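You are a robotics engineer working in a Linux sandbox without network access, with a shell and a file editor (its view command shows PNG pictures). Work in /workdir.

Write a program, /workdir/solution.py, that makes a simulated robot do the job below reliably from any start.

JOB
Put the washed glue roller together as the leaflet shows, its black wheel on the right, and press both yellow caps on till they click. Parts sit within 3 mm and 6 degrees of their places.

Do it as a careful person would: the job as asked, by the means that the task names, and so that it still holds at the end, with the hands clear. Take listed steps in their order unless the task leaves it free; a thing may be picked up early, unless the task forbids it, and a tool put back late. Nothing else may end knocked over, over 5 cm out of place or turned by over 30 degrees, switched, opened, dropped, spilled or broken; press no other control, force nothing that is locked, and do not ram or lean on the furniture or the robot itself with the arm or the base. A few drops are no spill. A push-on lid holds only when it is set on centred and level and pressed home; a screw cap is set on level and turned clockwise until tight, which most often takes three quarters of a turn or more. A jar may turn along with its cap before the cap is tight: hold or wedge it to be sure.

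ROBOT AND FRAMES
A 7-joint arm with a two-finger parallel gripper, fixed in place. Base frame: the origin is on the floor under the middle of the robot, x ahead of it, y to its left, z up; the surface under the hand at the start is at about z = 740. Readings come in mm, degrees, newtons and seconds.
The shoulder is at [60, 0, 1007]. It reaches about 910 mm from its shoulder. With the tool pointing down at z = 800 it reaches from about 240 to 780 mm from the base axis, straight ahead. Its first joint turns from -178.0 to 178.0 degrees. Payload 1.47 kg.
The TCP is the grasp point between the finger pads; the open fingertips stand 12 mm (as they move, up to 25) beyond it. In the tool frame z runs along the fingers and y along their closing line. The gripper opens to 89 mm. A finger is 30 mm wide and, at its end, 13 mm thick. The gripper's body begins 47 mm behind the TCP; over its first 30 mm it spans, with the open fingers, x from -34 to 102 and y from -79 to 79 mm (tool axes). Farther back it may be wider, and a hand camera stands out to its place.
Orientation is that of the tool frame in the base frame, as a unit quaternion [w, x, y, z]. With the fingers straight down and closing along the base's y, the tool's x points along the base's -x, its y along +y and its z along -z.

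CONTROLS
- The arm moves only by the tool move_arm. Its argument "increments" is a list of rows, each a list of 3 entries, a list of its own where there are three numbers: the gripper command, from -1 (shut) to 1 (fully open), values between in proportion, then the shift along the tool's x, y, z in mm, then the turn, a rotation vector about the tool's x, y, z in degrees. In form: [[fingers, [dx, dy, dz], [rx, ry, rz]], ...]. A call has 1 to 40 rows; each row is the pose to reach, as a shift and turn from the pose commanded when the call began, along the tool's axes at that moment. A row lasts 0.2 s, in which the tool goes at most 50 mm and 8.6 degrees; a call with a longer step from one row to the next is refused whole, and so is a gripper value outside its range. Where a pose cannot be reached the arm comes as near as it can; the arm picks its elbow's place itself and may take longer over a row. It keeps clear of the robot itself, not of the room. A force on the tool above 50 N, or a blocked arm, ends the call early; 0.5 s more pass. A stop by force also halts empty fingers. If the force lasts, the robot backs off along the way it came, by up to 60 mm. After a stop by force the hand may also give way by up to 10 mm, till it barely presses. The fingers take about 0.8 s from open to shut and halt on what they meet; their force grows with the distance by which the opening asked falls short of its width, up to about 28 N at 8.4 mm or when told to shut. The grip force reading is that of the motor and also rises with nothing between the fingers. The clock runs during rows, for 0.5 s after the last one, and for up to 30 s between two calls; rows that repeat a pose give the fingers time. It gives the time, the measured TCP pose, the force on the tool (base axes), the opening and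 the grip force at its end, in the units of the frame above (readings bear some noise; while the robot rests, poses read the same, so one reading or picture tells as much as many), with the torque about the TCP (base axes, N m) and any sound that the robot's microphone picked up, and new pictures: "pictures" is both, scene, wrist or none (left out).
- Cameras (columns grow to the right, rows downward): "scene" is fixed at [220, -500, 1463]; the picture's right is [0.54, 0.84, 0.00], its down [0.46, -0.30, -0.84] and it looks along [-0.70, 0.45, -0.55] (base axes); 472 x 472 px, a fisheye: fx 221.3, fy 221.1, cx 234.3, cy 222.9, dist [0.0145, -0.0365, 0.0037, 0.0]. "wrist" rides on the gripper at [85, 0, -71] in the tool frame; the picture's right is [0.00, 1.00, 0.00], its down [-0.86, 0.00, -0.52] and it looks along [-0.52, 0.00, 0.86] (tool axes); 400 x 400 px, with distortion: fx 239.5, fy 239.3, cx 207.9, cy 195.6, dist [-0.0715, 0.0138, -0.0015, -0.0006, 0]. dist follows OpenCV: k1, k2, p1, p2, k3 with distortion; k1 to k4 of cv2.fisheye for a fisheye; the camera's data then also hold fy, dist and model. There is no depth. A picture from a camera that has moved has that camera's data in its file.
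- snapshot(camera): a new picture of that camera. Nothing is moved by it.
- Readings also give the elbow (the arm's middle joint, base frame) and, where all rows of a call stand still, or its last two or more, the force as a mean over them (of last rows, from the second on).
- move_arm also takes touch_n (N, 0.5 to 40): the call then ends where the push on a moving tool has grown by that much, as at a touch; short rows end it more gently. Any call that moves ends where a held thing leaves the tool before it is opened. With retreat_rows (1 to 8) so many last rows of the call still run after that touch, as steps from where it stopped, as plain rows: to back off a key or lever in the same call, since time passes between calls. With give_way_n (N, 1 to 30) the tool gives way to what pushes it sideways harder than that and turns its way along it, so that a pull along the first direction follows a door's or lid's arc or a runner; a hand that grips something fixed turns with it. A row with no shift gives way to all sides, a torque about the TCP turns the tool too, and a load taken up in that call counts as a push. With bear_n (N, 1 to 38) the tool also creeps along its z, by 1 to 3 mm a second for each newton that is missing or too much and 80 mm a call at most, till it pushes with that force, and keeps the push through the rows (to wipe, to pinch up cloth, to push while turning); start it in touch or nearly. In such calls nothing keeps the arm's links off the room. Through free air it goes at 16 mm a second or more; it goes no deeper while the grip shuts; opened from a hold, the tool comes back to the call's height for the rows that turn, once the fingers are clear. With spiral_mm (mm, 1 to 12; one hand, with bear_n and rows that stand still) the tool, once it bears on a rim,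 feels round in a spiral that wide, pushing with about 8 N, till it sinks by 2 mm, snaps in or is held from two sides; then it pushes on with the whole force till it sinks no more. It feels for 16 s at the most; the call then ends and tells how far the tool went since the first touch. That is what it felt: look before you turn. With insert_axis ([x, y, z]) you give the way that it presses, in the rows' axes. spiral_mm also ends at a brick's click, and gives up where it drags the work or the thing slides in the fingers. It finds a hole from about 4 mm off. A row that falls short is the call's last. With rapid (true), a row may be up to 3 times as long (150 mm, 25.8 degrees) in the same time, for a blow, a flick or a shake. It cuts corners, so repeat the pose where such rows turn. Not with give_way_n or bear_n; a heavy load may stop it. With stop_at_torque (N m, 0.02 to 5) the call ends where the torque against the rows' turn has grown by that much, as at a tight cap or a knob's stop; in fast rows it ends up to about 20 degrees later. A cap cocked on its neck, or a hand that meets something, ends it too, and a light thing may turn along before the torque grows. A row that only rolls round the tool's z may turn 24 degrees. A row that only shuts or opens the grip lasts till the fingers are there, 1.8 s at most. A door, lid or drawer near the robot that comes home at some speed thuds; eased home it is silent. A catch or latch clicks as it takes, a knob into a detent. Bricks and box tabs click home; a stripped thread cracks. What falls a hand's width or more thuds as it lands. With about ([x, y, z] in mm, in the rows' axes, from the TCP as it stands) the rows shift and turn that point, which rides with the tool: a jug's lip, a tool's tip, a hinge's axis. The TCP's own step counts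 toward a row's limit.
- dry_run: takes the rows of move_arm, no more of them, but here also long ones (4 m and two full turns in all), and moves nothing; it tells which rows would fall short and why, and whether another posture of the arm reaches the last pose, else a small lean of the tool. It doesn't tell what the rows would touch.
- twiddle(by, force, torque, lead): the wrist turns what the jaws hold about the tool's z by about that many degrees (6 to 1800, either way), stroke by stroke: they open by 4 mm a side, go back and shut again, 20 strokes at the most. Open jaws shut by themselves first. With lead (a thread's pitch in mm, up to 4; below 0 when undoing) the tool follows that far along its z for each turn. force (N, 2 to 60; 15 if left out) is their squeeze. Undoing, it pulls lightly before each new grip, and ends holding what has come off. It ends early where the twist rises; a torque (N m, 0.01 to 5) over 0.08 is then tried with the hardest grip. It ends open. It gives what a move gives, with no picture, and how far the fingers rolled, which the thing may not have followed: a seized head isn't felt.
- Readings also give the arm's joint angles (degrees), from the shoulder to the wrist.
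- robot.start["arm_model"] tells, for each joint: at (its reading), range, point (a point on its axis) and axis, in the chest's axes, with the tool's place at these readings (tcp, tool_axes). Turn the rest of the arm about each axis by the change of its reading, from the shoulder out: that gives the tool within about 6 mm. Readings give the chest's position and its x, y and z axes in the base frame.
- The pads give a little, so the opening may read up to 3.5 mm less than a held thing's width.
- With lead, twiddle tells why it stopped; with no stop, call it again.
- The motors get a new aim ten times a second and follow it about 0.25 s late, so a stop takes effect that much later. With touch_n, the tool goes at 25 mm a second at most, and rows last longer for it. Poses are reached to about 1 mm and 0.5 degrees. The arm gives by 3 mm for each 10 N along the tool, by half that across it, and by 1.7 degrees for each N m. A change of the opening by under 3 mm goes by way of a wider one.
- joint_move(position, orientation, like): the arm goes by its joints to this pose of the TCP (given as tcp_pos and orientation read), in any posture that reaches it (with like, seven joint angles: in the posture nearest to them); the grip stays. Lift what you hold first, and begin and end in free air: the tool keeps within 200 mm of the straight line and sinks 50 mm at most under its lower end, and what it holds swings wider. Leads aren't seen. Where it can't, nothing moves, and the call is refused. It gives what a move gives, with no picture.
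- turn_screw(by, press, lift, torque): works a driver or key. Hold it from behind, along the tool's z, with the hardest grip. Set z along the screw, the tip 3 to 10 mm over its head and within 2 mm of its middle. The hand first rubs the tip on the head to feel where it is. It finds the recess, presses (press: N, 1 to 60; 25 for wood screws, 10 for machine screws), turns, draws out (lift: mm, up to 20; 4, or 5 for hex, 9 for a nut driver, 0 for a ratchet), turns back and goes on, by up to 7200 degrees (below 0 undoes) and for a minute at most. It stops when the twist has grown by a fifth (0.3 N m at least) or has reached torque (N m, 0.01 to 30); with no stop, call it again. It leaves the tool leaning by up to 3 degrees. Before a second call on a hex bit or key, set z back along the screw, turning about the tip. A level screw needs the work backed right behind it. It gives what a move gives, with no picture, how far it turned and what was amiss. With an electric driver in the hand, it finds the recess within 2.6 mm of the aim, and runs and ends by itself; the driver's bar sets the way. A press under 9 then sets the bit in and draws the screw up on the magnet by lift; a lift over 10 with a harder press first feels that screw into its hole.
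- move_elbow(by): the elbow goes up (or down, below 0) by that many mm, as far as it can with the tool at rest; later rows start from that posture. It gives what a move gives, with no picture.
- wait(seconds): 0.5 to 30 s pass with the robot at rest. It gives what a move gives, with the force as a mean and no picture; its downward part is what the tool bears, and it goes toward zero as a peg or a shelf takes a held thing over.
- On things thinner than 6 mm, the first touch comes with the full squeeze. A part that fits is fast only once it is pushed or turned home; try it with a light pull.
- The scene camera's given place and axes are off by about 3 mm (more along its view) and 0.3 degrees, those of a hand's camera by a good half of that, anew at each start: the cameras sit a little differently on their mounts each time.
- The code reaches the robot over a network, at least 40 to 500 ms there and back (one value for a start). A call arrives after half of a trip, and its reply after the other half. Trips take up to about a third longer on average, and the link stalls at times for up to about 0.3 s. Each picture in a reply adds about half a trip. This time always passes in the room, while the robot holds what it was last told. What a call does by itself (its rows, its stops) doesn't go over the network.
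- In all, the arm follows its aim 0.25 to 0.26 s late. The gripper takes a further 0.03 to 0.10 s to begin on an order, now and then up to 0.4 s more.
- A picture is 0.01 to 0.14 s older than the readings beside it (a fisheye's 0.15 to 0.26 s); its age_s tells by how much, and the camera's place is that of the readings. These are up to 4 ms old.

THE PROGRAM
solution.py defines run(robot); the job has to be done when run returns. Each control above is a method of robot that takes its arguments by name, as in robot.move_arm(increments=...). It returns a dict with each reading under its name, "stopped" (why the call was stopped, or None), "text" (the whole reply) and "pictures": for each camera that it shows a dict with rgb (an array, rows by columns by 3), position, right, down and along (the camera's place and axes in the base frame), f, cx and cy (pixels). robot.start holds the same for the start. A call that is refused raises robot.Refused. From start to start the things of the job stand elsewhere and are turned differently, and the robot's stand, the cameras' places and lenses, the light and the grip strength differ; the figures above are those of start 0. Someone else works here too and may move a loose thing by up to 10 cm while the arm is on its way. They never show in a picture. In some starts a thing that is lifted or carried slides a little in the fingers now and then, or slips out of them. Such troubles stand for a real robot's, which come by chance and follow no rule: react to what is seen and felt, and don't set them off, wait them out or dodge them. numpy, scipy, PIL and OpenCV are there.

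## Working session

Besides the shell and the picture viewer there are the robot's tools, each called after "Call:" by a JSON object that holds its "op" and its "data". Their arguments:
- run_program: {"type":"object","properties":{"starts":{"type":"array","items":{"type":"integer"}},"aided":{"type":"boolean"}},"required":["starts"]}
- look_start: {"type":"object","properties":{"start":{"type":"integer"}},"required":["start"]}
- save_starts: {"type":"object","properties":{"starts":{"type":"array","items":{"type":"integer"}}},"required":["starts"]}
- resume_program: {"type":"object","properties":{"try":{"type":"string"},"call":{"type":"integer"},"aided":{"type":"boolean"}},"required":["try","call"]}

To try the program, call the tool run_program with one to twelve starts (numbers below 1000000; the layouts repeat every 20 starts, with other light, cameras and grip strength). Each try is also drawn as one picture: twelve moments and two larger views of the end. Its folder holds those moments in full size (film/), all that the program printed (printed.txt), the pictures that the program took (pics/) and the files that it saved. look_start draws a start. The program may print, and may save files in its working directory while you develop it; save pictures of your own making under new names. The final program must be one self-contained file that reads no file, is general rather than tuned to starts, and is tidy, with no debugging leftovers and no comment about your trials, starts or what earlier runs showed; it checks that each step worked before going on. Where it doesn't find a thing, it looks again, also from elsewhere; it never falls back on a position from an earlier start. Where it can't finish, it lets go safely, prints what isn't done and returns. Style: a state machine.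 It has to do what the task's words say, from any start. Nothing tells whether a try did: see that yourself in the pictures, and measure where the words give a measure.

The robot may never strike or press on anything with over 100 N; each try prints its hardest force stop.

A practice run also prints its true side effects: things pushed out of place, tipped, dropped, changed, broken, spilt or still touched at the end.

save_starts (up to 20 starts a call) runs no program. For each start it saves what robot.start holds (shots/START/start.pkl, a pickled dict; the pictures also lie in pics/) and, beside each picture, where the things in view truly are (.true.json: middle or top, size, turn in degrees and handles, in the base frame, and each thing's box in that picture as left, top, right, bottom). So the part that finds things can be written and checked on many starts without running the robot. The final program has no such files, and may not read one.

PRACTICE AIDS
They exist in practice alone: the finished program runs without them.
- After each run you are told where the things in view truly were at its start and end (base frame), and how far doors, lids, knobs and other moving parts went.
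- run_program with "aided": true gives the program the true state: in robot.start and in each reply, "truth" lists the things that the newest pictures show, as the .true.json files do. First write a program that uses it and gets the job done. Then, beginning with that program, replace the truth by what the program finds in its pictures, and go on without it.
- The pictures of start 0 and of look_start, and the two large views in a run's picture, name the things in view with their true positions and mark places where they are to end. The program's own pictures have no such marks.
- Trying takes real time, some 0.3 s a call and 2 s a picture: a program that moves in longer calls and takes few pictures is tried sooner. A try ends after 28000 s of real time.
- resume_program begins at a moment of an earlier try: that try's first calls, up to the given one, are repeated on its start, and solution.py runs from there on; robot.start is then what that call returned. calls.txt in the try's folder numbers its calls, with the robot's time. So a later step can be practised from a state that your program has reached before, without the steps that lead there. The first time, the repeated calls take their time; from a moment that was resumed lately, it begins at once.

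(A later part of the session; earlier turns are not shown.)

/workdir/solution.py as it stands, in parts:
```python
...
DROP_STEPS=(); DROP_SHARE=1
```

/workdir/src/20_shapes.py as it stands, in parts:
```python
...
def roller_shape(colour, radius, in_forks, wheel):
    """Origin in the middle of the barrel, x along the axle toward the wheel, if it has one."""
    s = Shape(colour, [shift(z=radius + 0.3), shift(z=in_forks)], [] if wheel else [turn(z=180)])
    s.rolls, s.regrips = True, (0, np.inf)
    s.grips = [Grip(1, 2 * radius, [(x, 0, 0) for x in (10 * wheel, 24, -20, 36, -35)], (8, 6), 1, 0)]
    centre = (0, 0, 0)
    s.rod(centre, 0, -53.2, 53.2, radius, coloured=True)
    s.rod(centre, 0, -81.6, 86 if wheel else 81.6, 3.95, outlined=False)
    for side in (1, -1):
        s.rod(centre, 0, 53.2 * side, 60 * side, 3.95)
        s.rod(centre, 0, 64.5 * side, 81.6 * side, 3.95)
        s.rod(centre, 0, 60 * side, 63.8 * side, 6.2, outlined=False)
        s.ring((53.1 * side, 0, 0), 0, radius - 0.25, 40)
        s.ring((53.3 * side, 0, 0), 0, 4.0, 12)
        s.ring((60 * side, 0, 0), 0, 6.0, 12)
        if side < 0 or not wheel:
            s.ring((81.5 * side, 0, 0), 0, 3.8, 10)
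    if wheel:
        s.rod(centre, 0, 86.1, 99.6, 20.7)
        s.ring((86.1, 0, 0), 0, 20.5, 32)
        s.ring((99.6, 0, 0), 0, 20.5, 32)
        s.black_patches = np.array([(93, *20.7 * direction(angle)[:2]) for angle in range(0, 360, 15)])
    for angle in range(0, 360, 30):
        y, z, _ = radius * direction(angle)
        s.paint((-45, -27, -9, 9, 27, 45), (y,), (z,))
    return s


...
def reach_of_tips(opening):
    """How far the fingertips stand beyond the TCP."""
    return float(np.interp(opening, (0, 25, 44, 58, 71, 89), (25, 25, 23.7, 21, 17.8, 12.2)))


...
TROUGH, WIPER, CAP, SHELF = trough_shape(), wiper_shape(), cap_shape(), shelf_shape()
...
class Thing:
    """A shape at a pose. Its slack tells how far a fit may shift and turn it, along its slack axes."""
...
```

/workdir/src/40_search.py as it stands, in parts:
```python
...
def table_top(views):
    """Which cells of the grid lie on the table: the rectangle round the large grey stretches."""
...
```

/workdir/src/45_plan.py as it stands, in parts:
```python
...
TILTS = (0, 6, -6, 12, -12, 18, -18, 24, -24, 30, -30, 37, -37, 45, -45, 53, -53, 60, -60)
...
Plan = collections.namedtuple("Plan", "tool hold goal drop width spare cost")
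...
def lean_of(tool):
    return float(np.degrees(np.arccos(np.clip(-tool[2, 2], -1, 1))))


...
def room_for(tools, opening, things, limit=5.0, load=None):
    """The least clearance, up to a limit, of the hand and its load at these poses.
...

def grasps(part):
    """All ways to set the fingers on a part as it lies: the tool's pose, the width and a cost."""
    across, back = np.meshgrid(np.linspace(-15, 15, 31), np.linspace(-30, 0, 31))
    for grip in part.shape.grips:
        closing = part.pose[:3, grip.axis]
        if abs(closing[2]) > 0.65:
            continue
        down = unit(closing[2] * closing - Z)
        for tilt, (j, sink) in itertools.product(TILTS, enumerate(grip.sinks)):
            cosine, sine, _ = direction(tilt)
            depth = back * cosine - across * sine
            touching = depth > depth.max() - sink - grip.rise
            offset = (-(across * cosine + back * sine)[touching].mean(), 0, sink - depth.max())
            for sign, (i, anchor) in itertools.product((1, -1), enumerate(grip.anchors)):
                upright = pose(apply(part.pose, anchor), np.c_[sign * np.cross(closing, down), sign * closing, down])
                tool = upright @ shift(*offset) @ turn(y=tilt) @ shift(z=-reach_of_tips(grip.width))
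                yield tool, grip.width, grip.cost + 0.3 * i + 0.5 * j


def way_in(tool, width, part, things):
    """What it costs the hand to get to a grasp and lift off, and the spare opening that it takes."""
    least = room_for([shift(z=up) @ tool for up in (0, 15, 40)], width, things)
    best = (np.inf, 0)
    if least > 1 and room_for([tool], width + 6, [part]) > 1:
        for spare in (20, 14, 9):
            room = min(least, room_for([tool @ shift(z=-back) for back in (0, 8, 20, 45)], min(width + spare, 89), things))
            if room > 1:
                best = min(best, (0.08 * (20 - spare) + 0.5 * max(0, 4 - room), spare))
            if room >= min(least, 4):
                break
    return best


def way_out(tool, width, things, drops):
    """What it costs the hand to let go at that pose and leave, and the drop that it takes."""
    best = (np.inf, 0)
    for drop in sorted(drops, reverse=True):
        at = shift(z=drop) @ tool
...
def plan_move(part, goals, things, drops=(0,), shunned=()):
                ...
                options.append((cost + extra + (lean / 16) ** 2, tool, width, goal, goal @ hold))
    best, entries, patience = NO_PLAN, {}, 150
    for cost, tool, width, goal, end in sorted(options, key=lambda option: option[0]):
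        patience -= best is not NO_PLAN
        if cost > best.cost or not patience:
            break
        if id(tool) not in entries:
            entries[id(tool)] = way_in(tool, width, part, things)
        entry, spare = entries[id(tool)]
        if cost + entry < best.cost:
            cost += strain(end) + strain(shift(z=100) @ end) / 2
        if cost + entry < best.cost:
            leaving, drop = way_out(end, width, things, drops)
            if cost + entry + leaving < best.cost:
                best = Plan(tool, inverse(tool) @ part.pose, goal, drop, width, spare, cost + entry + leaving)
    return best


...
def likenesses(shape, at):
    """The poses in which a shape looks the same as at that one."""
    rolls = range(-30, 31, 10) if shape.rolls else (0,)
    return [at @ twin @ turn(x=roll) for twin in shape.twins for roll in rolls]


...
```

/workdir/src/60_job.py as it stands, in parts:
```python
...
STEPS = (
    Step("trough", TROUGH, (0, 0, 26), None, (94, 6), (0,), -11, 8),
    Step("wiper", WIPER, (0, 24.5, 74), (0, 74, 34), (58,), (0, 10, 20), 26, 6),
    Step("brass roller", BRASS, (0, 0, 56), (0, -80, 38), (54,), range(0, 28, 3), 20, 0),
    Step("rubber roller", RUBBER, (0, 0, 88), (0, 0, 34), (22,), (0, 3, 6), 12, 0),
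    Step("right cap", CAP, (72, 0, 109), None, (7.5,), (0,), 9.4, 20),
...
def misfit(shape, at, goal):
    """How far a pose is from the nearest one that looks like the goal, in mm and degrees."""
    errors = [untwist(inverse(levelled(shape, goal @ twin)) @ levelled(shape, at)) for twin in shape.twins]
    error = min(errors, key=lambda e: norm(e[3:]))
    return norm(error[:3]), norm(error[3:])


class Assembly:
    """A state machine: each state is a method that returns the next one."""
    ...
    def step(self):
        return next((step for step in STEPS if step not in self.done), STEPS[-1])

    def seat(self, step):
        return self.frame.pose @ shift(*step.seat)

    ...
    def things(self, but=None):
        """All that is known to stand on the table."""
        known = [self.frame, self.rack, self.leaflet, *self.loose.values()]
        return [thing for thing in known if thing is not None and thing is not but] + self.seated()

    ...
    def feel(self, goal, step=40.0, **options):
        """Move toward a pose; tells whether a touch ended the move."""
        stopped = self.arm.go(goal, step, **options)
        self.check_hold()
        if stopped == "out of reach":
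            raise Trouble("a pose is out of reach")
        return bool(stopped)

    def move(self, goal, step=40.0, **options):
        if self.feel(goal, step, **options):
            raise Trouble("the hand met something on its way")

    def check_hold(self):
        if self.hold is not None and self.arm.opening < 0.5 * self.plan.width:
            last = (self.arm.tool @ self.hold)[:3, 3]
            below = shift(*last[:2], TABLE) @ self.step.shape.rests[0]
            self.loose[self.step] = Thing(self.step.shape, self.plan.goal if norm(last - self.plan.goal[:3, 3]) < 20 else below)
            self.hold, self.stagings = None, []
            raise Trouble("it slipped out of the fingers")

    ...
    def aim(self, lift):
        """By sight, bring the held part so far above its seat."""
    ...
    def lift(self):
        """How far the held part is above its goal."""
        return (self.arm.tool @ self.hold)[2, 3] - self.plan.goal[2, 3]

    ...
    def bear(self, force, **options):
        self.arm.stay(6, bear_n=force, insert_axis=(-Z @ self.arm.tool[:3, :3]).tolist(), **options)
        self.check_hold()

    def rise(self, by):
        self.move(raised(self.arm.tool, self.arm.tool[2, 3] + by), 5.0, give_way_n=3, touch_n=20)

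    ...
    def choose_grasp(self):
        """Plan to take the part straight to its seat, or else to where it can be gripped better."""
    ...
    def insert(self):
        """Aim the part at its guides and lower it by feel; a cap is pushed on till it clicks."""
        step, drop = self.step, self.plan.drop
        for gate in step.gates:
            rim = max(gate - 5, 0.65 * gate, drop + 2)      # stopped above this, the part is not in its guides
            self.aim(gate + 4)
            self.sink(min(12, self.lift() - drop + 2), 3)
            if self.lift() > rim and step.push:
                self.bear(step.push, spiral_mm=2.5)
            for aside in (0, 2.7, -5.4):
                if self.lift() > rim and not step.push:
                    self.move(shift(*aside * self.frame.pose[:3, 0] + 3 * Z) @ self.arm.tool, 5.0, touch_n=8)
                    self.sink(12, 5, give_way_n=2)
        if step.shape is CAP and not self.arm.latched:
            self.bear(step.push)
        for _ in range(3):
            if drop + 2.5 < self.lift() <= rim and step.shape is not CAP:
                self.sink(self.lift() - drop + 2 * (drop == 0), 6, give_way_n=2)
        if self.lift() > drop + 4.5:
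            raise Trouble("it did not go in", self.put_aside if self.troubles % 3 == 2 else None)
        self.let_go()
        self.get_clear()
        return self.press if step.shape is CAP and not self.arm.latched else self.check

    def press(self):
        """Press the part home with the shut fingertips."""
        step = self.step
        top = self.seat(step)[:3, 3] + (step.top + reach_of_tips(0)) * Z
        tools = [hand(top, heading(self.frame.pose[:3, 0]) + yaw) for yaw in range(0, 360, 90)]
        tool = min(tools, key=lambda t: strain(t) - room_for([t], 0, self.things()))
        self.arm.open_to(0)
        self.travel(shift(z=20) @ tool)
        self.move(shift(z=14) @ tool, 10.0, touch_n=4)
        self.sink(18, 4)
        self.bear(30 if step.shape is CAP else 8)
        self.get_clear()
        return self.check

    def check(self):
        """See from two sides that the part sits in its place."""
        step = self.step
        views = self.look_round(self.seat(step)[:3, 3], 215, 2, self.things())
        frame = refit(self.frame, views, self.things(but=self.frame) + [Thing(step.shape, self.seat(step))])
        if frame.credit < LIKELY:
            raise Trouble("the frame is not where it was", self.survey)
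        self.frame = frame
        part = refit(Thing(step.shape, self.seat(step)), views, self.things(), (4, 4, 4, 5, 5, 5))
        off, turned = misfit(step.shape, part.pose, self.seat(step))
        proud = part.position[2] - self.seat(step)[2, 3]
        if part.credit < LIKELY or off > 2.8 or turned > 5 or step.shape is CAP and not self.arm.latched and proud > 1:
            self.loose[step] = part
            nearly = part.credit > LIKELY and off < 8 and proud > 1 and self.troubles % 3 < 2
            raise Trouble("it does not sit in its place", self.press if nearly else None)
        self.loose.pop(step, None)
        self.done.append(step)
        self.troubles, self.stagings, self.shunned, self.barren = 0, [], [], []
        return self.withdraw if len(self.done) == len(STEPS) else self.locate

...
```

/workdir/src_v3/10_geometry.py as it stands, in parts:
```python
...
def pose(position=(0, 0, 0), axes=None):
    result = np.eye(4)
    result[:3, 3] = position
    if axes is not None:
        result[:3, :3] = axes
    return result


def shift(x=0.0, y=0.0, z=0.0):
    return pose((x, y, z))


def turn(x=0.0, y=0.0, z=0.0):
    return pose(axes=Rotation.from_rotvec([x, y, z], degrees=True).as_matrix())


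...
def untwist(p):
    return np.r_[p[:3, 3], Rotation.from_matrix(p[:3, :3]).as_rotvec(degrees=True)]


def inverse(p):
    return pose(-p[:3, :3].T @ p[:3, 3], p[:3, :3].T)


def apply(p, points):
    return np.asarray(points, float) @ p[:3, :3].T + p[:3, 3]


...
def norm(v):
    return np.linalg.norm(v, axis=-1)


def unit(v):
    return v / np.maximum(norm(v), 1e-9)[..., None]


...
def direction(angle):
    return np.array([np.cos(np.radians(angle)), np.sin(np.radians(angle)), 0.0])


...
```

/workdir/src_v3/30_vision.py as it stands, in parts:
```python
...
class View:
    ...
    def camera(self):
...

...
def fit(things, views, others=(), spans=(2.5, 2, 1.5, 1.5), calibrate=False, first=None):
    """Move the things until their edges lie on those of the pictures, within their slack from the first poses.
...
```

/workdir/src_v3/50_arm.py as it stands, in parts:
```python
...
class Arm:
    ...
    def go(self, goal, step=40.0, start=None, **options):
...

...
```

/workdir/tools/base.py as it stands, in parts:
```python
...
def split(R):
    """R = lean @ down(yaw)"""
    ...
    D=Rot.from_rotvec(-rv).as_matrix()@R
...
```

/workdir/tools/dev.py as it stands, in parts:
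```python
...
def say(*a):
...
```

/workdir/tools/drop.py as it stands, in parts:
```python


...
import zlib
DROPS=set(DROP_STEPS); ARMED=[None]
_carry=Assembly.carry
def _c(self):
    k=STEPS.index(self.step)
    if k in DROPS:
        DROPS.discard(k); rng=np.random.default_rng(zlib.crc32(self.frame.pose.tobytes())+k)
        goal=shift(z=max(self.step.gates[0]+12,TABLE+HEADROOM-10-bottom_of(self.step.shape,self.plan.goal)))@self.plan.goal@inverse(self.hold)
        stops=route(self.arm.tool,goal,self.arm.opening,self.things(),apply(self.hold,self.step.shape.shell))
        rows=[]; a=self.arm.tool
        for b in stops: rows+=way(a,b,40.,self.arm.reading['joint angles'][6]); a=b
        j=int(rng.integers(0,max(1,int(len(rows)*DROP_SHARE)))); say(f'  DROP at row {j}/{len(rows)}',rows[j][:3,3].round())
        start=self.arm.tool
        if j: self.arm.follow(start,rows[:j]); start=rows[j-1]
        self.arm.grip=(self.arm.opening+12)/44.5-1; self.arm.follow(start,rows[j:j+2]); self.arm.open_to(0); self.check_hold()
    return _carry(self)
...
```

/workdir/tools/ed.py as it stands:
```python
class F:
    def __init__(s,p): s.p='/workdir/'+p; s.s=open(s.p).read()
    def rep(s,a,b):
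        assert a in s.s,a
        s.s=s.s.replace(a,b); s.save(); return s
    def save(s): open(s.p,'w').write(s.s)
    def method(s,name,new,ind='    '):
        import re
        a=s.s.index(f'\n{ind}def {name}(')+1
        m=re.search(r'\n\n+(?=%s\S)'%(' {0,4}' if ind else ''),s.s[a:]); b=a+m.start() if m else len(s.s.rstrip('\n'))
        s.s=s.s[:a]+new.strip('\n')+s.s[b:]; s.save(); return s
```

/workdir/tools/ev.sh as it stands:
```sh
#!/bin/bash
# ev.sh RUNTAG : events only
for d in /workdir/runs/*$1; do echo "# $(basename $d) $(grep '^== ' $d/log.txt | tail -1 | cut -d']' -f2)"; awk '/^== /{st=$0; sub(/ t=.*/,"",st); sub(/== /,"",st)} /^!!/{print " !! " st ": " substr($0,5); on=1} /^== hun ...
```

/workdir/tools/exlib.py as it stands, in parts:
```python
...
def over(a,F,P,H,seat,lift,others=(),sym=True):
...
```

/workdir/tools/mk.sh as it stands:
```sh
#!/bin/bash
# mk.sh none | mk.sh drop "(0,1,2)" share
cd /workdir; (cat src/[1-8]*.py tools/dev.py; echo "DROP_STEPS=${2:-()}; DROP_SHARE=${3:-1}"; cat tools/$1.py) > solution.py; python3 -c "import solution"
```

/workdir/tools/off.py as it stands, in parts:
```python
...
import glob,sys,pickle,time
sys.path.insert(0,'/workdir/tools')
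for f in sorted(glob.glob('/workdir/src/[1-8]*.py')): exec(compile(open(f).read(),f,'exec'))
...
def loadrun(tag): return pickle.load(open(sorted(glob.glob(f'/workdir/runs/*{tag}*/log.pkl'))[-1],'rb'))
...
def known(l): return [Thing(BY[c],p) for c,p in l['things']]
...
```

```bash
cd /workdir && export OMP_NUM_THREADS=1 OPENBLAS_NUM_THREADS=1 && cat > /tmp/e6.py <<'E'
import sys; sys.path.insert(0,'/workdir/tools')
from ed import F
s=F('src/60_job.py')
s.rep('''        off, turned = misfit(step.shape, part.pose, self.seat(step))
        proud''','''        fit([frame, part], views, self.things(but=frame), first=[frame.pose, self.seat(step)])
        off, turned = misfit(step.shape, part.pose, self.seat(step))
        proud''')
s.rep('''        stopped = self.arm.go(goal, step, **options)
        self.check_hold()
''','''        stopped = self.arm.go(goal, step, **options)
        if self.hold is None and "left the tool" in str(stopped):
            stopped = self.arm.go(goal, step, **options)
        self.check_hold()
''')
s.rep('''        self.bear(30 if step.shape is CAP else 8)
''','''        self.bear(30 if step.shape is CAP else 8)
        self.rise(25)
''')
s.rep('''            self.aim(gate + 4)
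            self.sink(''','''            self.aim(gate + 4)
            aimed = self.arm.tool
            self.sink(''')
s.rep('''            for aside in (0, 2.7, -5.4):
                if self.lift() > rim and not step.push:
                    self.move(shift(*aside * self.frame.pose[:3, 0] + 3 * Z) @ self.arm.tool, 5.0, touch_n=8)
''','''            for aside in ((0, 0, 0), (0, 1.3, 0), (0, -1.3, 0), (2.7, 0, 0), (-2.7, 0, 0)):
                if self.lift() > rim and not step.push:
                    self.move(shift(*self.frame.pose[:3, :3] @ aside) @ aimed, 5.0, touch_n=8)
''')
s=F('src/45_plan.py')
s.method('grasps','''
def grasps(part):
    """All ways to set the fingers on a part as it lies: the tool's pose, the width and a cost."""
    across, back = np.meshgrid(np.linspace(-15, 15, 31), np.linspace(-30, 0, 31))
    for grip, roll in itertools.product(part.shape.grips, (0, 14, -14, 27, -27) if part.shape.rolls else (0,)):
        closing = (part.pose @ turn(x=roll))[:3, grip.axis]
        if abs(closing[2]) > 0.65:
            continue
        down = unit(closing[2] * closing - Z)
        for tilt, (j, sink) in itertools.product(TILTS[:5] if roll else TILTS, enumerate(grip.sinks)):
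            cosine, sine, _ = direction(tilt)
            depth = back * cosine - across * sine
            touching = depth > depth.max() - sink - grip.rise
            offset = (-(across * cosine + back * sine)[touching].mean(), 0, sink - depth.max())
            for sign, (i, anchor) in itertools.product((1, -1), enumerate(grip.anchors)):
                upright = pose(apply(part.pose, anchor), np.c_[sign * np.cross(closing, down), sign * closing, down])
                tool = upright @ shift(*offset) @ turn(y=tilt) @ shift(z=-reach_of_tips(grip.width))
                yield tool, grip.width, grip.cost + 0.3 * i + 0.5 * j + 2 * bool(roll) + 2 * (part.shape.rolls and sink < 5)
''',ind='')
s.rep("rolls = range(-30, 31, 10) if shape.rolls else (0,)","rolls = range(-40, 41, 10) if shape.rolls else (0,)")
F('src/20_shapes.py').rep("(10 * wheel, 24, -20, 36, -35)], (8, 6), 1, 0)]","(10 * wheel, 24, -20, 36, -35)], (8, 6, 4), 1, 0)]")
E
python3 /tmp/e6.py; cat > tools/t30.py <<'E'
# replan at a logged look: t30.py tag lookid step
exec(open('/workdir/tools/off.py').read())
L=loadrun(sys.argv[1]); i=int(sys.argv[2]); k=int(sys.argv[3]); st=STEPS[k]
class R: start={'orientation':[0,0,1,0],'tcp_pos':[443,248,1077],'gripper_width':89}
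J=Assembly(R); J.views=[v for v in map(mkview,L[:8]) if v.camera[2,3]>1180]; J.table=table_top(J.views)
K=known(L[i]); J.frame,J.rack,J.leaflet=K[:3]; J.done=list(STEPS[:k]); J.loose={}
part=Thing(st.shape,[p for c,p,j in L[i]['fits'] if c==st.shape.colour][-1]); rest=K[3:len(K)-k]
for s in STEPS[k:]:
    c=sorted([t for t in rest if t.shape is s.shape],key=lambda t:norm(t.position-part.position))
    if c: J.loose[s]=c[0]; rest.remove(c[0])
J.loose[st]=part
if __name__=='__main__':
    t0=time.time(); J.choose_grasp(); P=J.plan
    print(f'w{P.width:.0f}+{P.spare} {lean_of(P.tool):.0f}/{lean_of(P.goal@inverse(P.hold)):.0f} d{P.drop} c{P.cost:.1f} staging {J.staging} hold',untwist(P.hold),f'{time.time()-t0:.0f}s')
E
python3 tools/t30.py 021_start42 40 2;  python3 tools/t30.py 021_start42 42 2; python3 tools/t30.py 021_start56 41 2
```

```text
w40+20 0/10 d21 c3.8 staging False hold [-36.     0.    15.98 180.    -0.     0.02] 5sTraceback (most recent call last):
  File "/workdir/tools/t30.py", line 13, in <module>
    t0=time.time(); J.choose_grasp(); P=J.plan
                    ~~~~~~~~~~~~~~^^
  File "/workdir/src/60_job.py", line 371, in choose_grasp
    raise Trouble("the hand has no room to grip it")
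Trouble: the hand has no room to grip it
Traceback (most recent call last):
  File "/workdir/tools/t30.py", line 13, in <module>
    t0=time.time(); J.choose_grasp(); P=J.plan
                    ~~~~~~~~~~~~~~^^
  File "/workdir/src/60_job.py", line 371, in choose_grasp
    raise Trouble("the hand has no room to grip it")
Trouble: the hand has no room to grip it
```

```bash
cd /workdir && export OMP_NUM_THREADS=1 OPENBLAS_NUM_THREADS=1 && cat > tools/t31.py <<'E'
import sys
src=open('/workdir/tools/t30.py').read().split("if __name__")[0]; exec(src)
others=J.things(but=part)
print('in rack',untwist(inverse(J.rack.pose)@part.pose))
rows=[]
for tool,w,c in grasps(part):
    if lean_of(tool)>35: continue
    h=inverse(part.pose)@tool
    r=[(room_for([tool],w+9,[o]),o.shape.colour) for o in others]
    rows.append((min(r),room_for([tool],w+6,[part]),room_for([shift(z=up)@tool for up in (0,15,40)],w,others),h[:3,3].round(),lean_of(tool)))
for r in sorted(rows,key=lambda r:-r[0][0])[:int(sys.argv[4])]: print(r)
E
python3 tools/t31.py 021_start42 40 2 14
```

```text
in rack [-21.62 -46.86  28.12  -0.    -0.01   0.21]
((np.float64(0.6540149002175326), 'oak'), np.float64(3.102321881349514), np.float64(1.5935540521707239), array([36., -9., 18.]), 26.999999999521936)
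((np.float64(0.6540149002175326), 'oak'), np.float64(3.102321881349514), np.float64(1.5935540521707239), array([36., -9., 18.]), 26.999999999521936)
((np.float64(0.6523396023151804), 'oak'), np.float64(3.102321881349514), np.float64(1.5918787542683717), array([24., -9., 18.]), 26.999999999521936)
((np.float64(0.6523396023151804), 'oak'), np.float64(3.102321881349514), np.float64(1.5918787542683717), array([24., -9., 18.]), 26.999999999521936)
((np.float64(0.6519412966663225), 'oak'), np.float64(3.1000242352398537), np.float64(1.5975044619258796), array([ 36., -10.,  19.]), 27.609654838799234)
((np.float64(0.6519412966663225), 'oak'), np.float64(3.1000242352398537), np.float64(1.5975044619258796), array([ 36., -10.,  19.]), 27.609654838799234)
((np.float64(0.6503850880957884), 'oak'), np.float64(3.1023218813495497), np.float64(1.5899242400489797), array([10., -9., 18.]), 26.999999999521936)
((np.float64(0.6503850880957884), 'oak'), np.float64(3.1023218813495497), np.float64(1.5899242400489797), array([10., -9., 18.]), 26.999999999521936)
((np.float64(0.650265998764084), 'oak'), np.float64(3.1000242352398537), np.float64(1.595829164023641), array([ 24., -10.,  19.]), 27.609654838799234)
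((np.float64(0.650265998764084), 'oak'), np.float64(3.1000242352398537), np.float64(1.595829164023641), array([ 24., -10.,  19.]), 27.609654838799234)
((np.float64(0.648311484544692), 'oak'), np.float64(3.1000242352399034), np.float64(1.593874649804249), array([ 10., -10.,  19.]), 27.609654838799234)
((np.float64(0.648311484544692), 'oak'), np.float64(3.1000242352399034), np.float64(1.593874649804249), array([ 10., -10.,  19.]), 27.609654838799234)
((np.float64(0.648229210178549), 'oak'), np.float64(3.1000244228411873), np.float64(1.5938299880630282), array([ 36., -10.,  19.]), 27.609654838799234)
((np.float64(0.648229210178549), 'oak'), np.float64(3.1000244228411873), np.float64(1.5938299880630282), array([ 36., -10.,  19.]), 27.609654838799234)
```

```bash
cd /workdir && export OMP_NUM_THREADS=1 OPENBLAS_NUM_THREADS=1 && cat > /tmp/e7.py <<'E'
import sys; sys.path.insert(0,'/workdir/tools')
from ed import F
s=F('src/45_plan.py')
s.rep("(0, 14, -14, 27, -27)","(0, 12, -12, 22, -22)")
s.method('way_in','''
def way_in(tool, width, part, things):
    """What it costs the hand to get to a grasp and lift off, the spare opening that it takes, and how far
    it keeps to one side, for the closing fingers to push the part over."""
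    best = (np.inf, 0, 0)
    if room_for([tool], width, things) < -2.5 or room_for([tool], width + 6, [part]) <= 1:
        return best
    for aside, spares in ((0, (20, 14, 9)), (3.5, (9,)), (-3.5, (9,))):
        at = tool @ shift(y=aside)
        least = room_for([shift(z=up) @ at for up in (0, 15, 40)], width, things) if best[0] > 2 else 0
        for spare in spares if least > 1 else ():
            room = min(least, room_for([at @ shift(z=-back) for back in (0, 8, 20, 45)], min(width + spare, 89), things))
            if room > 1:
                best = min(best, (0.08 * (20 - spare) + 0.5 * max(0, 4 - room) + 0.3 * abs(aside), spare, aside))
            if room >= min(least, 4):
                break
    return best
''',ind='')
s.rep("entry, spare = entries[id(tool)]","entry, spare, aside = entries[id(tool)]")
s.rep("best = Plan(tool, inverse(tool) @ part.pose, goal, drop, width, spare, cost + entry + leaving)","best = Plan(tool @ shift(y=aside), inverse(tool) @ part.pose, goal, drop, width, spare, cost + entry + leaving)")
E
python3 /tmp/e7.py; python3 tools/t30.py 021_start42 40 2;  python3 tools/t30.py 021_start42 42 2; python3 tools/t30.py 021_start42 44 2; python3 tools/t30.py 021_start56 41 2
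```

```text
w40+9 13/6 d24 c10.1 staging False hold [-37.     0.    15.64 167.78  -0.92   8.79] 17s
w40+9 23/6 d21 c12.3 staging False hold [-33.79   0.    25.09 157.81   1.61  -8.26] 30s
w40+9 23/6 d21 c12.3 staging False hold [-33.79   0.    25.09 157.81   1.61  -8.26] 30s
w40+20 0/10 d21 c3.8 staging False hold [-36.     0.    15.98 180.    -0.     0.02] 5s
```

```bash
cd /workdir && export OMP_NUM_THREADS=1 OPENBLAS_NUM_THREADS=1 && python3 - <<'E'
s=open('tools/drop.py').read()
s=s.replace("DROPS=set(DROP_STEPS); ARMED=[None]","DROPS=None")
s=s.replace("    k=STEPS.index(self.step)\n","""    global DROPS
    k=STEPS.index(self.step)
    if DROPS is None:
        g=np.random.default_rng(zlib.crc32(self.frame.pose.tobytes())); DROPS=set(g.choice(DROP_STEPS[1:],DROP_STEPS[0],replace=False).tolist()); say('  WILL DROP',DROPS)
""")
open('tools/drop.py','w').write(s)
E
tools/mk.sh drop "(3,0,1,2,3,4,5,6)" 1
```

```text
(no output)
```

Call:
{"op": "run_program", "data": {"starts": [20,21,24,25,26,27,29,30], "aided": true}}

```text
start 20: the program ran to its end; ended at 986 s after 400 calls; force stops 0; side effects: none; picture: runs/022_start20/film.png
truly, at the start (base frame, mm): roller frame middle [237.0, 458.0, 793.0], turned -79.0 degrees; glue trough middle [17.0, 522.0, 754.0], turned -16.0 degrees; glue wiper middle [451.0, 324.0, 774.0], turned -45.0 degrees; brass roller middle [348.0, 208.0, 778.0], turned -45.0 degrees; rubber roller middle [399.0, 271.0, 774.0], turned -45.0 degrees; feed shelf middle [104.0, 681.0, 745.0], turned 80.0 degrees; bearing cap middle [209.0, 727.0, 750.0], turned -132.0 degrees; bearing cap middle [219.0, 644.0, 750.0], turned 38.0 degrees
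truly, at the end (base frame, mm): roller frame middle [237.0, 458.0, 793.0], turned -79.0 degrees; glue trough middle [250.0, 460.0, 766.0], turned -79.0 degrees; glue wiper middle [274.0, 465.0, 814.0], turned -79.0 degrees; brass roller middle [252.0, 453.0, 796.0], turned -79.0 degrees; rubber roller middle [250.0, 462.0, 828.0], turned 101.0 degrees; feed shelf middle [196.0, 451.0, 811.0], turned 100.0 degrees; bearing cap middle [264.0, 390.0, 849.0], turned 100.0 degrees; bearing cap middle [237.0, 532.0, 849.0], turned -80.0 degrees; roller leaflet middle [485.0, 595.0, 873.0], turned -45.0 degrees
trough: it slipped out of the fingers
brass roller: it slipped out of the fingers
rubber roller: it slipped out of the fingers
shelf: it is not where it was
The glue roller is put together.

start 21: the program ran to its end; ended at 1982 s after 696 calls; force stops 0; side effects: gr shelf on the floor; picture: runs/022_start21/film.png
truly, at the start (base frame, mm): roller frame middle [416.0, 95.0, 793.0], turned -80.0 degrees; glue trough middle [335.0, 295.0, 754.0], turned -117.0 degrees; glue wiper middle [458.0, -143.0, 765.0], turned -79.0 degrees; brass roller middle [344.0, -149.0, 778.0], turned -90.0 degrees; rubber roller middle [424.0, -140.0, 774.0], turned -90.0 degrees; feed shelf middle [433.0, 305.0, 745.0], turned -90.0 degrees; bearing cap middle [492.0, 397.0, 750.0], turned 66.0 degrees; bearing cap middle [517.0, 327.0, 750.0], turned 44.0 degrees; roller leaflet middle [664.0, 199.0, 873.0], turned -93.0 degrees
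truly, at the end (base frame, mm): roller frame middle [416.0, 95.0, 793.0], turned -80.0 degrees; glue trough middle [430.0, 98.0, 766.0], turned -80.0 degrees; glue wiper middle [453.0, 102.0, 814.0], turned -80.0 degrees; brass roller middle [431.0, 88.0, 796.0], turned -80.0 degrees; rubber roller middle [429.0, 98.0, 828.0], turned 100.0 degrees; bearing cap middle [442.0, 27.0, 849.0], turned 101.0 degrees; bearing cap middle [417.0, 169.0, 849.0], turned -80.0 degrees; roller leaflet middle [664.0, 199.0, 873.0], turned -93.0 degrees
trough: it slipped out of the fingers
trough: the fingers did not close on it
rubber roller: it slipped out of the fingers
shelf: it slipped out of the fingers
shelf: the hand has no room to grip it
shelf: the hand has no room to grip it
shelf: it is not where it was
shelf: the hand has no room to grip it
shelf: it is not where it was
shelf: the fingers did not close on it
shelf: the hand has no room to grip it
shelf: it is not where it was
shelf: the hand has no room to grip it
shelf: the hand has no room to grip it
shelf: the hand has no room to grip it
Not done: shelf

start 24: the program ran to its end; ended at 917 s after 425 calls; force stops 0; side effects: none; picture: runs/022_start24/film.png
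truly, at the start (base frame, mm): roller frame middle [428.0, 67.0, 793.0], turned -83.0 degrees; glue trough middle [368.0, 325.0, 754.0], turned 163.0 degrees; glue wiper middle [498.0, -190.0, 774.0], turned -90.0 degrees; brass roller middle [344.0, -199.0, 778.0], turned -90.0 degrees; rubber roller middle [424.0, -190.0, 774.0], turned -90.0 degrees; feed shelf middle [512.0, 362.0, 745.0], turned -117.0 degrees; bearing cap middle [473.0, 265.0, 750.0], turned 29.0 degrees; bearing cap middle [539.0, 215.0, 750.0], turned 28.0 degrees; roller leaflet middle [705.0, 17.0, 873.0], turned -96.0 degrees
truly, at the end (base frame, mm): roller frame middle [428.0, 67.0, 793.0], turned -83.0 degrees; glue trough middle [442.0, 69.0, 766.0], turned 97.0 degrees; glue wiper middle [466.0, 71.0, 814.0], turned -83.0 degrees; brass roller middle [443.0, 60.0, 796.0], turned -83.0 degrees; rubber roller middle [442.0, 68.0, 828.0], turned 97.0 degrees; feed shelf middle [386.0, 61.0, 811.0], turned -83.0 degrees; bearing cap middle [432.0, 140.0, 849.0], turned -82.0 degrees; bearing cap middle [450.0, -3.0, 849.0], turned 97.0 degrees; roller leaflet middle [705.0, 17.0, 873.0], turned -96.0 degrees
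trough: it is not where it was
wiper: it slipped out of the fingers
left cap: it slipped out of the fingers
shelf: it slipped out of the fingers
The glue roller is put together.

start 25: the program ran to its end; ended at 775 s after 355 calls; force stops 0; side effects: none; picture: runs/022_start25/film.png
truly, at the start (base frame, mm): roller frame middle [389.0, -26.0, 793.0], turned -97.0 degrees; glue trough middle [336.0, 273.0, 754.0], turned 69.0 degrees; glue wiper middle [498.0, -240.0, 774.0], turned -90.0 degrees; brass roller middle [344.0, -249.0, 778.0], turned -90.0 degrees; rubber roller middle [424.0, -240.0, 774.0], turned -90.0 degrees; feed shelf middle [507.0, 288.0, 745.0], turned -85.0 degrees; bearing cap middle [439.0, 217.0, 750.0], turned -69.0 degrees; bearing cap middle [467.0, 143.0, 750.0], turned -132.0 degrees; roller leaflet middle [686.0, 55.0, 873.0], turned -93.0 degrees
truly, at the end (base frame, mm): roller frame middle [389.0, -26.0, 793.0], turned -97.0 degrees; glue trough middle [403.0, -28.0, 766.0], turned 83.0 degrees; glue wiper middle [427.0, -31.0, 814.0], turned -97.0 degrees; brass roller middle [401.0, -36.0, 796.0], turned -97.0 degrees; rubber roller middle [403.0, -27.0, 828.0], turned -97.0 degrees; feed shelf middle [346.0, -20.0, 811.0], turned -97.0 degrees; bearing cap middle [393.0, -99.0, 849.0], turned -97.0 degrees; bearing cap middle [411.0, 44.0, 850.0], turned 82.0 degrees; roller leaflet middle [686.0, 55.0, 873.0], turned -93.0 degrees
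trough: it slipped out of the fingers
brass roller: it slipped out of the fingers
left cap: it slipped out of the fingers
The glue roller is put together.

start 26: the program ran to its end; ended at 920 s after 399 calls; force stops 0; side effects: none; picture: runs/022_start26/film.png
truly, at the start (base frame, mm): roller frame middle [522.0, 122.0, 793.0], turned -2.0 degrees; glue trough middle [471.0, 378.0, 754.0], turned -77.0 degrees; glue wiper middle [606.0, -87.0, 774.0], turned -92.0 degrees; brass roller middle [494.0, -99.0, 778.0], turned -90.0 degrees; rubber roller middle [574.0, -90.0, 774.0], turned -90.0 degrees; feed shelf middle [604.0, 416.0, 745.0], turned -102.0 degrees; letter w block middle [484.0, -409.0, 757.0], turned -88.0 degrees; letter o block middle [548.0, -409.0, 757.0], turned -90.0 degrees; letter e block middle [484.0, -465.0, 757.0], turned -87.0 degrees; letter a block middle [548.0, -465.0, 757.0], turned -90.0 degrees; metal spacer middle [612.0, -409.0, 755.0], turned -90.0 degrees; letter e block middle [484.0, -521.0, 757.0], turned -94.0 degrees; letter f block middle [612.0, -465.0, 757.0], turned -89.0 degrees
truly, at the end (base frame, mm): roller frame middle [522.0, 122.0, 793.0], turned -2.0 degrees; glue trough middle [523.0, 135.0, 766.0], turned -2.0 degrees; glue wiper middle [524.0, 161.0, 814.0], turned -2.0 degrees; brass roller middle [532.0, 136.0, 796.0], turned -2.0 degrees; rubber roller middle [523.0, 135.0, 828.0], turned -2.0 degrees; feed shelf middle [521.0, 80.0, 811.0], turned 178.0 degrees; bearing cap middle [595.0, 133.0, 849.0], turned -2.0 degrees; bearing cap middle [451.0, 139.0, 849.0], turned 178.0 degrees; roller leaflet middle [858.0, 89.0, 873.0], turned -83.0 degrees
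trough: it slipped out of the fingers
wiper: it slipped out of the fingers
wiper: it is not where it was
rubber roller: it slipped out of the fingers
The glue roller is put together.

start 27: the program ran to its end; ended at 729 s after 357 calls; force stops 0; side effects: gr pan was dropped, not set down; gr brass was dropped, not set down; picture: runs/022_start27/film.png
truly, at the start (base frame, mm): roller frame middle [307.0, 409.0, 793.0], turned -31.0 degrees; glue trough middle [85.0, 459.0, 754.0], turned -67.0 degrees; glue wiper middle [522.0, 253.0, 774.0], turned -45.0 degrees; brass roller middle [419.0, 138.0, 778.0], turned -45.0 degrees; rubber roller middle [469.0, 201.0, 774.0], turned -45.0 degrees; feed shelf middle [145.0, 536.0, 745.0], turned -46.0 degrees; bearing cap middle [198.0, 643.0, 750.0], turned 154.0 degrees; bearing cap middle [231.0, 704.0, 750.0], turned -152.0 degrees; roller leaflet middle [534.0, 537.0, 873.0], turned -39.0 degrees
truly, at the end (base frame, mm): roller frame middle [307.0, 409.0, 793.0], turned -31.0 degrees; glue trough middle [314.0, 421.0, 766.0], turned -30.0 degrees; glue wiper middle [327.0, 442.0, 814.0], turned -31.0 degrees; brass roller middle [322.0, 417.0, 796.0], turned -31.0 degrees; rubber roller middle [315.0, 421.0, 828.0], turned 149.0 degrees; feed shelf middle [285.0, 373.0, 811.0], turned -31.0 degrees; bearing cap middle [376.0, 385.0, 849.0], turned 149.0 degrees; bearing cap middle [252.0, 458.0, 849.0], turned 149.0 degrees; roller leaflet middle [534.0, 537.0, 873.0], turned -39.0 degrees
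trough: it slipped out of the fingers
brass roller: it slipped out of the fingers
shelf: it slipped out of the fingers
The glue roller is put together.

start 29: the program ran to its end; ended at 2110 s after 710 calls; force stops 0; side effects: none; picture: runs/022_start29/film.png
truly, at the start (base frame, mm): roller frame middle [332.0, 447.0, 793.0], turned -17.0 degrees; glue trough middle [16.0, 578.0, 754.0], turned 150.0 degrees; glue wiper middle [522.0, 324.0, 774.0], turned -45.0 degrees; brass roller middle [419.0, 208.0, 778.0], turned -45.0 degrees; rubber roller middle [469.0, 271.0, 774.0], turned -45.0 degrees; feed shelf middle [80.0, 649.0, 745.0], turned 139.0 degrees; bearing cap middle [246.0, 671.0, 750.0], turned -102.0 degrees; bearing cap middle [188.0, 513.0, 750.0], turned 89.0 degrees; roller leaflet middle [571.0, 602.0, 873.0], turned -49.0 degrees
truly, at the end (base frame, mm): roller frame middle [332.0, 447.0, 793.0], turned -17.0 degrees; glue trough middle [336.0, 460.0, 766.0], turned 163.0 degrees; glue wiper middle [342.0, 483.0, 814.0], turned -17.0 degrees; brass roller middle [344.0, 457.0, 796.0], turned -17.0 degrees; rubber roller middle [334.0, 459.0, 828.0], turned -17.0 degrees; feed shelf middle [319.0, 406.0, 811.0], turned -17.0 degrees; bearing cap middle [404.0, 439.0, 849.0], turned 163.0 degrees; bearing cap middle [267.0, 481.0, 849.0], turned -17.0 degrees; roller leaflet middle [571.0, 602.0, 873.0], turned -49.0 degrees
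trough: it slipped out of the fingers
trough: it is not where it was
trough: it is not where it was
trough: it is not where it was
trough: there is no place to look from
trough: there is no place to look from
trough: there is no place to look from
trough: it is not where it was
trough: it is not where it was
brass roller: it slipped out of the fingers
right cap: it slipped out of the fingers
The glue roller is put together.

start 30: the program ran to its end; ended at 811 s after 357 calls; force stops 0; side effects: none; picture: runs/022_start30/film.png
truly, at the start (base frame, mm): roller frame middle [285.0, 324.0, 793.0], turned 158.0 degrees; glue trough middle [92.0, 450.0, 754.0], turned 113.0 degrees; glue wiper middle [557.0, 218.0, 774.0], turned -45.0 degrees; brass roller middle [454.0, 102.0, 778.0], turned -45.0 degrees; rubber roller middle [505.0, 165.0, 774.0], turned -45.0 degrees; feed shelf middle [174.0, 556.0, 745.0], turned -161.0 degrees; bearing cap middle [317.0, 711.0, 750.0], turned -81.0 degrees; bearing cap middle [314.0, 504.0, 750.0], turned 27.0 degrees
truly, at the end (base frame, mm): roller frame middle [285.0, 324.0, 793.0], turned 159.0 degrees; glue trough middle [282.0, 310.0, 766.0], turned -21.0 degrees; glue wiper middle [271.0, 288.0, 814.0], turned -21.0 degrees; brass roller middle [771.0, 243.0, 760.0], turned -92.0 degrees; rubber roller middle [505.0, 165.0, 774.0], turned -45.0 degrees; feed shelf middle [174.0, 556.0, 745.0], turned -161.0 degrees; bearing cap middle [314.0, 504.0, 750.0], turned 27.0 degrees; metal spacer middle [757.0, -33.0, 755.0], turned -45.0 degrees; letter o block middle [712.0, -78.0, 757.0], turned -45.0 degrees; letter f block middle [797.0, -73.0, 757.0], turned -44.0 degrees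; letter a block middle [752.0, -118.0, 757.0], turned -45.0 degrees; letter w block middle [667.0, -124.0, 757.0], turned -43.0 degrees; letter u block middle [837.0, -112.0, 757.0], turned -44.0 degrees; roller leaflet middle [513.0, 536.0, 873.0], turned -48.0 degrees
wiper: it slipped out of the fingers
wiper: the fingers did not close on it
wiper: the fingers did not close on it
wiper: the fingers did not close on it
brass roller: it slipped out of the fingers
brass roller: the hand met something on its way
brass roller: the hand met something on its way
brass roller: the hand met something on its way
brass roller: the hand met something on its way
brass roller: the hand met something on its way
brass roller: the hand met something on its way
brass roller: it did not go in
brass roller: the hand met something on its way
brass roller: the hand met something on its way
brass roller: the hand met something on its way
brass roller: the hand met something on its way
Not done: brass roller, rubber roller, right cap, left cap, shelf
```

```bash
cd /workdir; tools/ev.sh 022_start21 | head -60; tools/ev.sh 022_start30 | head -50
```

```text
# 022_start21  t=1980.0 cpu=1239
 WILL DROP {0, 3, 6}
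 DROP at row 17/24 [416. 152. 913.]
 search grey -> [544.2 107.3 767.8] up=[0. 1. 0.] sup=0.60 cr=0.47 cl=0.33 28s
 inspect #18 [552. 106.3 775.7] up=[0.11 0.99 0.11] sup=0.57 cr=0.40 cl=0.39 TRUE ([404, 130, 817], 65)
 search grey -> [547.5 88.8 767.7] up=[-0. 1. 0.] sup=0.47 cr=0.31 cl=0.31 31s
 inspect #23 [550.1 81.9 772.7] up=[-0.07 1. 0.06] sup=0.67 cr=0.47 cl=0.40 TRUE ([404, 130, 817], 65)
 search_askew grey -> [586. 322.5 870.1] up=[0.76 0.51 0.4] sup=0.82 cr=0.72 cl=0.49 92s
 inspect #25 [596.6 313.3 860.9] up=[0.74 0.6 0.31] sup=0.36 cr=0.26 cl=0.17 TRUE ([404, 130, 817], 65)
 plan w=28+9 lean=45/41 drop=0 cost=55.8 staging=True at=[541. 30. 814.] goalup=[-1. 0. 0.]
 !! pick [trough]: ('the fingers did not close on it')
 inspect #29 [550.8 83.2 772.6] up=[-0.07 1. 0.06] sup=0.67 cr=0.46 cl=0.40 TRUE ([404, 130, 817], 65)
 search grey -> [549.8 84.7 767.7] up=[0. 1. -0.] sup=0.64 cr=0.46 cl=0.39 30s
 inspect #31 [550. 77.1 769.1] up=[-0.02 1. -0.03] sup=0.65 cr=0.42 cl=0.41 TRUE ([404, 130, 817], 65)
 search grey -> [319.9 138.1 767.7] up=[0. 1. -0.] sup=0.55 cr=0.49 cl=0.22 33s
 inspect #36 [310.7 134.1 767.8] up=[0. -1. 0.] sup=0.28 cr=0.18 cl=0.15 TRUE ([404, 130, 817], 65)
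 search_askew grey -> [406.1 129.8 818.7] up=[-0.65 0.62 0.44] sup=0.85 cr=0.66 cl=0.54 84s
 inspect #38 [406.3 129.5 818.3] up=[-0.65 0.63 0.44] sup=0.84 cr=0.59 cl=0.53 TRUE ([404, 130, 817], 65)
 plan w=56+20 lean=57/11 drop=0 cost=9.2 staging=True at=[364. 135. 865.] goalup=[0. 0. 1.]
 inspect #44 [443.8 -323.1 754.1] up=[0. -0. 1.] sup=0.97 cr=0.89 cl=0.56 TRUE ([444, -323, 754], 0)
 plan w=56+20 lean=12/12 drop=0 cost=1.3 staging=False at=[442. -324. 778.] goalup=[0. -0. 1.]
 search blue -> [478.7 -183.2 750.8] up=[0. 0.93 0.37] sup=0.51 cr=0.25 cl=0.21 27s
 inspect #59 [477. -186.7 758.9] up=[-0.09 0.9 0.42] sup=0.57 cr=0.34 cl=0.27 TRUE ([458, -143, 765], 51)
 search blue -> [463.5 -85.3 758.2] up=[0. 0.74 0.67] sup=0.42 cr=0.22 cl=0.13 30s
 inspect #64 [453. -94.9 758.6] up=[-0.05 0.85 0.53] sup=0.49 cr=0.34 cl=0.29 TRUE ([458, -143, 765], 51)
 search_askew blue -> [457.5 -143. 764.4] up=[-0. 0.78 0.63] sup=0.96 cr=0.95 cl=0.69 105s
 inspect #66 [457.2 -143.2 764.6] up=[-0. 0.78 0.63] sup=0.96 cr=0.93 cl=0.69 TRUE ([458, -143, 765], 51)
 plan w=32+20 lean=30/21 drop=0 cost=11.4 staging=False at=[451. -145. 797.] goalup=[-0. 0. 1.]
 DROP at row 27/29 [423. 133. 904.]
 search black -> [493.5 114.6 766.1] up=[-0. 0. 1.] sup=0.33 cr=0.22 cl=0.13 25s
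 inspect #96 [479.7 112.4 759.4] up=[0.15 0. 0.99] sup=0.38 cr=0.13 cl=0.17 TRUE ([429, 89, 852], 9)
 search black -> [428.3 414.7 766.] up=[0. -0. 1.] sup=0.33 cr=0.19 cl=0.16 22s
 search_askew black -> [428.5 89.1 850.7] up=[-0.02 0. 1.] sup=0.78 cr=0.69 cl=0.44 16s
 inspect #101 [429.1 89. 850.7] up=[-0.02 0. 1.] sup=0.80 cr=0.77 cl=0.46 TRUE ([429, 89, 852], 9)
 plan w=23.8+20 lean=6/5 drop=0 cost=1.0 staging=False at=[426. 126. 868.] goalup=[0. -0. 1.]
 DROP at row 9/13 [390. 113. 961.]
 search beech -> [360.8 -85.4 744.8] up=[-0. -0. 1.] sup=0.76 cr=0.41 cl=0.33 17s
 inspect #139 [360.2 -91. 744.7] up=[0. -0. 1.] sup=0.48 cr=0.22 cl=0.24 TRUE ([653, 313, 5], 180)
 search beech -> [507.1 -157.3 744.8] up=[0. -0. 1.] sup=0.61 cr=0.44 cl=0.38 19s
 inspect #144 [509.1 -156.8 744.8] up=[0. -0. 1.] sup=0.61 cr=0.32 cl=0.32 TRUE ([653, 313, 5], 180)
 search_askew beech -> [359.9 -88.3 738.2] up=[0.03 0.47 0.88] sup=0.87 cr=0.42 cl=0.44 47s
 inspect #146 [361. -87.1 757.2] up=[0.03 0.47 0.88] sup=0.58 cr=0.22 cl=0.24 TRUE ([653, 313, 5], 180)
 !! choose_grasp [shelf]: ('the hand has no room to grip it')
 inspect #148 [508.5 -159.9 746.7] up=[0.03 -0.02 1.] sup=0.86 cr=0.56 cl=0.48 TRUE ([653, 313, 5], 180)
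 !! choose_grasp [shelf]: ('the hand has no room to grip it')
 inspect #150 [507.8 -159.8 747.1] up=[0.03 -0.02 1.] sup=0.93 cr=0.04 cl=0.52 TRUE ([653, 313, 5], 180)
 search beech -> [476.7 -98.5 744.8] up=[-0. -0. 1.] sup=0.49 cr=0.30 cl=0.20 16s
 inspect #152 [477.6 -97.7 744.9] up=[0. -0. 1.] sup=0.52 cr=0.29 cl=0.20 TRUE ([653, 313, 5], 180)
 search beech -> [396.3 -520.2 763.9] up=[0. 1. -0.] sup=0.53 cr=0.25 cl=0.29 13s
 inspect #157 [407.7 -514.3 774.8] up=[-0.01 0.99 -0.1] sup=0.43 cr=0.15 cl=0.26 TRUE ([653, 313, 5], 180)
 search_askew beech -> [477.7 -99.7 746.1] up=[0.02 0. 1.] sup=0.43 cr=0.23 cl=0.19 91s
 inspect #159 [476.2 -90. 745.1] up=[-0. 0.01 1.] sup=0.78 cr=0.04 cl=0.35 TRUE ([653, 313, 5], 180)
 !! hunt [shelf]: ('it is not where it was')
 search red -> [429.1 97.7 740.1] up=[-0. -0. 1.] sup=0.80 cr=0.55 cl=0.41 45s
 search beech -> [510.5 -123.4 752.8] up=[0. 0. 1.] sup=0.69 cr=0.44 cl=0.36 8s
 search beech -> [509.2 -123.4 752.8] up=[0. 0. 1.] sup=0.66 cr=0.44 cl=0.34 16s
 inspect #171 [509. -122.3 749.7] up=[-0.04 0.12 0.99] sup=0.60 cr=0.32 cl=0.33 TRUE ([653, 313, 5], 180)
 search beech -> [508.9 -157.2 744.8] up=[-0. -0. 1.] sup=0.61 cr=0.35 cl=0.31 16s
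 inspect #173 [508.7 -159. 746.6] up=[0.02 -0.02 1.] sup=0.84 cr=0.55 cl=0.45 TRUE ([653, 313, 5], 180)
 !! choose_grasp [shelf]: ('the hand has no room to grip it')
# 022_start30  t=808.8 cpu=290
 WILL DROP {1, 2, 3}
 DROP at row 3/13 [524. 237. 926.]
 search blue -> [531.4 188.6 749.5] up=[-0. 1. -0.] sup=0.47 cr=0.43 cl=0.30 52s
 inspect #30 [531.8 193.5 757.] up=[-0.1 0.97 -0.2] sup=0.78 cr=0.76 cl=0.52 TRUE ([531, 193, 756], 101)
 plan w=22.4+20 lean=13/0 drop=0 cost=12.9 staging=True at=[512. 228. 788.] goalup=[0. 1. 0.]
 !! pick [wiper]: ('the fingers did not close on it')
 inspect #34 [531.6 196.4 757.6] up=[-0.12 0.97 -0.23] sup=0.78 cr=0.75 cl=0.54 TRUE ([532, 197, 757], 103)
 plan w=22.4+20 lean=14/1 drop=0 cost=12.8 staging=True at=[519. 234. 790.] goalup=[0. 1. 0.]
 !! pick [wiper]: ('the fingers did not close on it')
 inspect #38 [535.2 199.2 759.4] up=[-0.13 0.99 -0.01] sup=0.85 cr=0.82 cl=0.61 TRUE ([535, 199, 759], 90)
 plan w=32+9 lean=14/12 drop=0 cost=11.9 staging=True at=[534. 195. 785.] goalup=[0. 1. 0.]
 !! pick [wiper]: ('the fingers did not close on it')
 inspect #42 [539.3 190.6 758.5] up=[-0.13 0.99 0.04] sup=0.88 cr=0.85 cl=0.63 TRUE ([539, 191, 759], 87)
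 plan w=22.4+20 lean=12/4 drop=0 cost=12.7 staging=True at=[536. 234. 789.] goalup=[0. 1. 0.]
 inspect #48 [616. -11.6 741.6] up=[0. 1. -0.] sup=0.96 cr=0.92 cl=0.61 TRUE ([616, -11, 741], 90)
 plan w=32+20 lean=60/30 drop=0 cost=15.3 staging=False at=[616. -32. 766.] goalup=[0. -0. 1.]
 DROP at row 22/31 [319. 288. 911.]
 search brass -> [259.4 227. 770.] up=[-0. -0. 1.] sup=0.34 cr=0.23 cl=0.12 52s
 inspect #65 [257.3 233.7 763.7] up=[0.01 0. 1.] sup=0.31 cr=0.13 cl=0.15 TRUE ([271, 229, 786], 142)
 search brass -> [258.2 220.3 770.1] up=[0. 0. 1.] sup=0.29 cr=0.21 cl=0.12 54s
 inspect #70 [251.4 224.1 767.9] up=[0.16 0. 0.99] sup=0.26 cr=0.17 cl=0.12 TRUE ([271, 229, 786], 142)
 search_askew brass -> [268.9 221.3 780.8] up=[0.47 0.11 0.88] sup=0.77 cr=0.73 cl=0.37 26s
 inspect #72 [268.5 220.9 782.5] up=[0.47 0. 0.88] sup=0.78 cr=0.71 cl=0.37 TRUE ([271, 229, 786], 142)
 plan w=39.8+20 lean=12/24 drop=27 cost=9.1 staging=False at=[275. 251. 817.] goalup=[0. 0.3 0.9]
 !! insert [brass roller]: ('the hand met something on its way')
 !! insert [brass roller]: ('the hand met something on its way')
 !! insert [brass roller]: ('the hand met something on its way')
 !! insert [brass roller]: ('the hand met something on its way')
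 !! insert [brass roller]: ('the hand met something on its way')
 !! insert [brass roller]: ('the hand met something on its way')
 !! insert [brass roller]: ('it did not go in')
 !! insert [brass roller]: ('the hand met something on its way')
 !! insert [brass roller]: ('the hand met something on its way')
 !! insert [brass roller]: ('the hand met something on its way')
 !! insert [brass roller]: ('the hand met something on its way')
```

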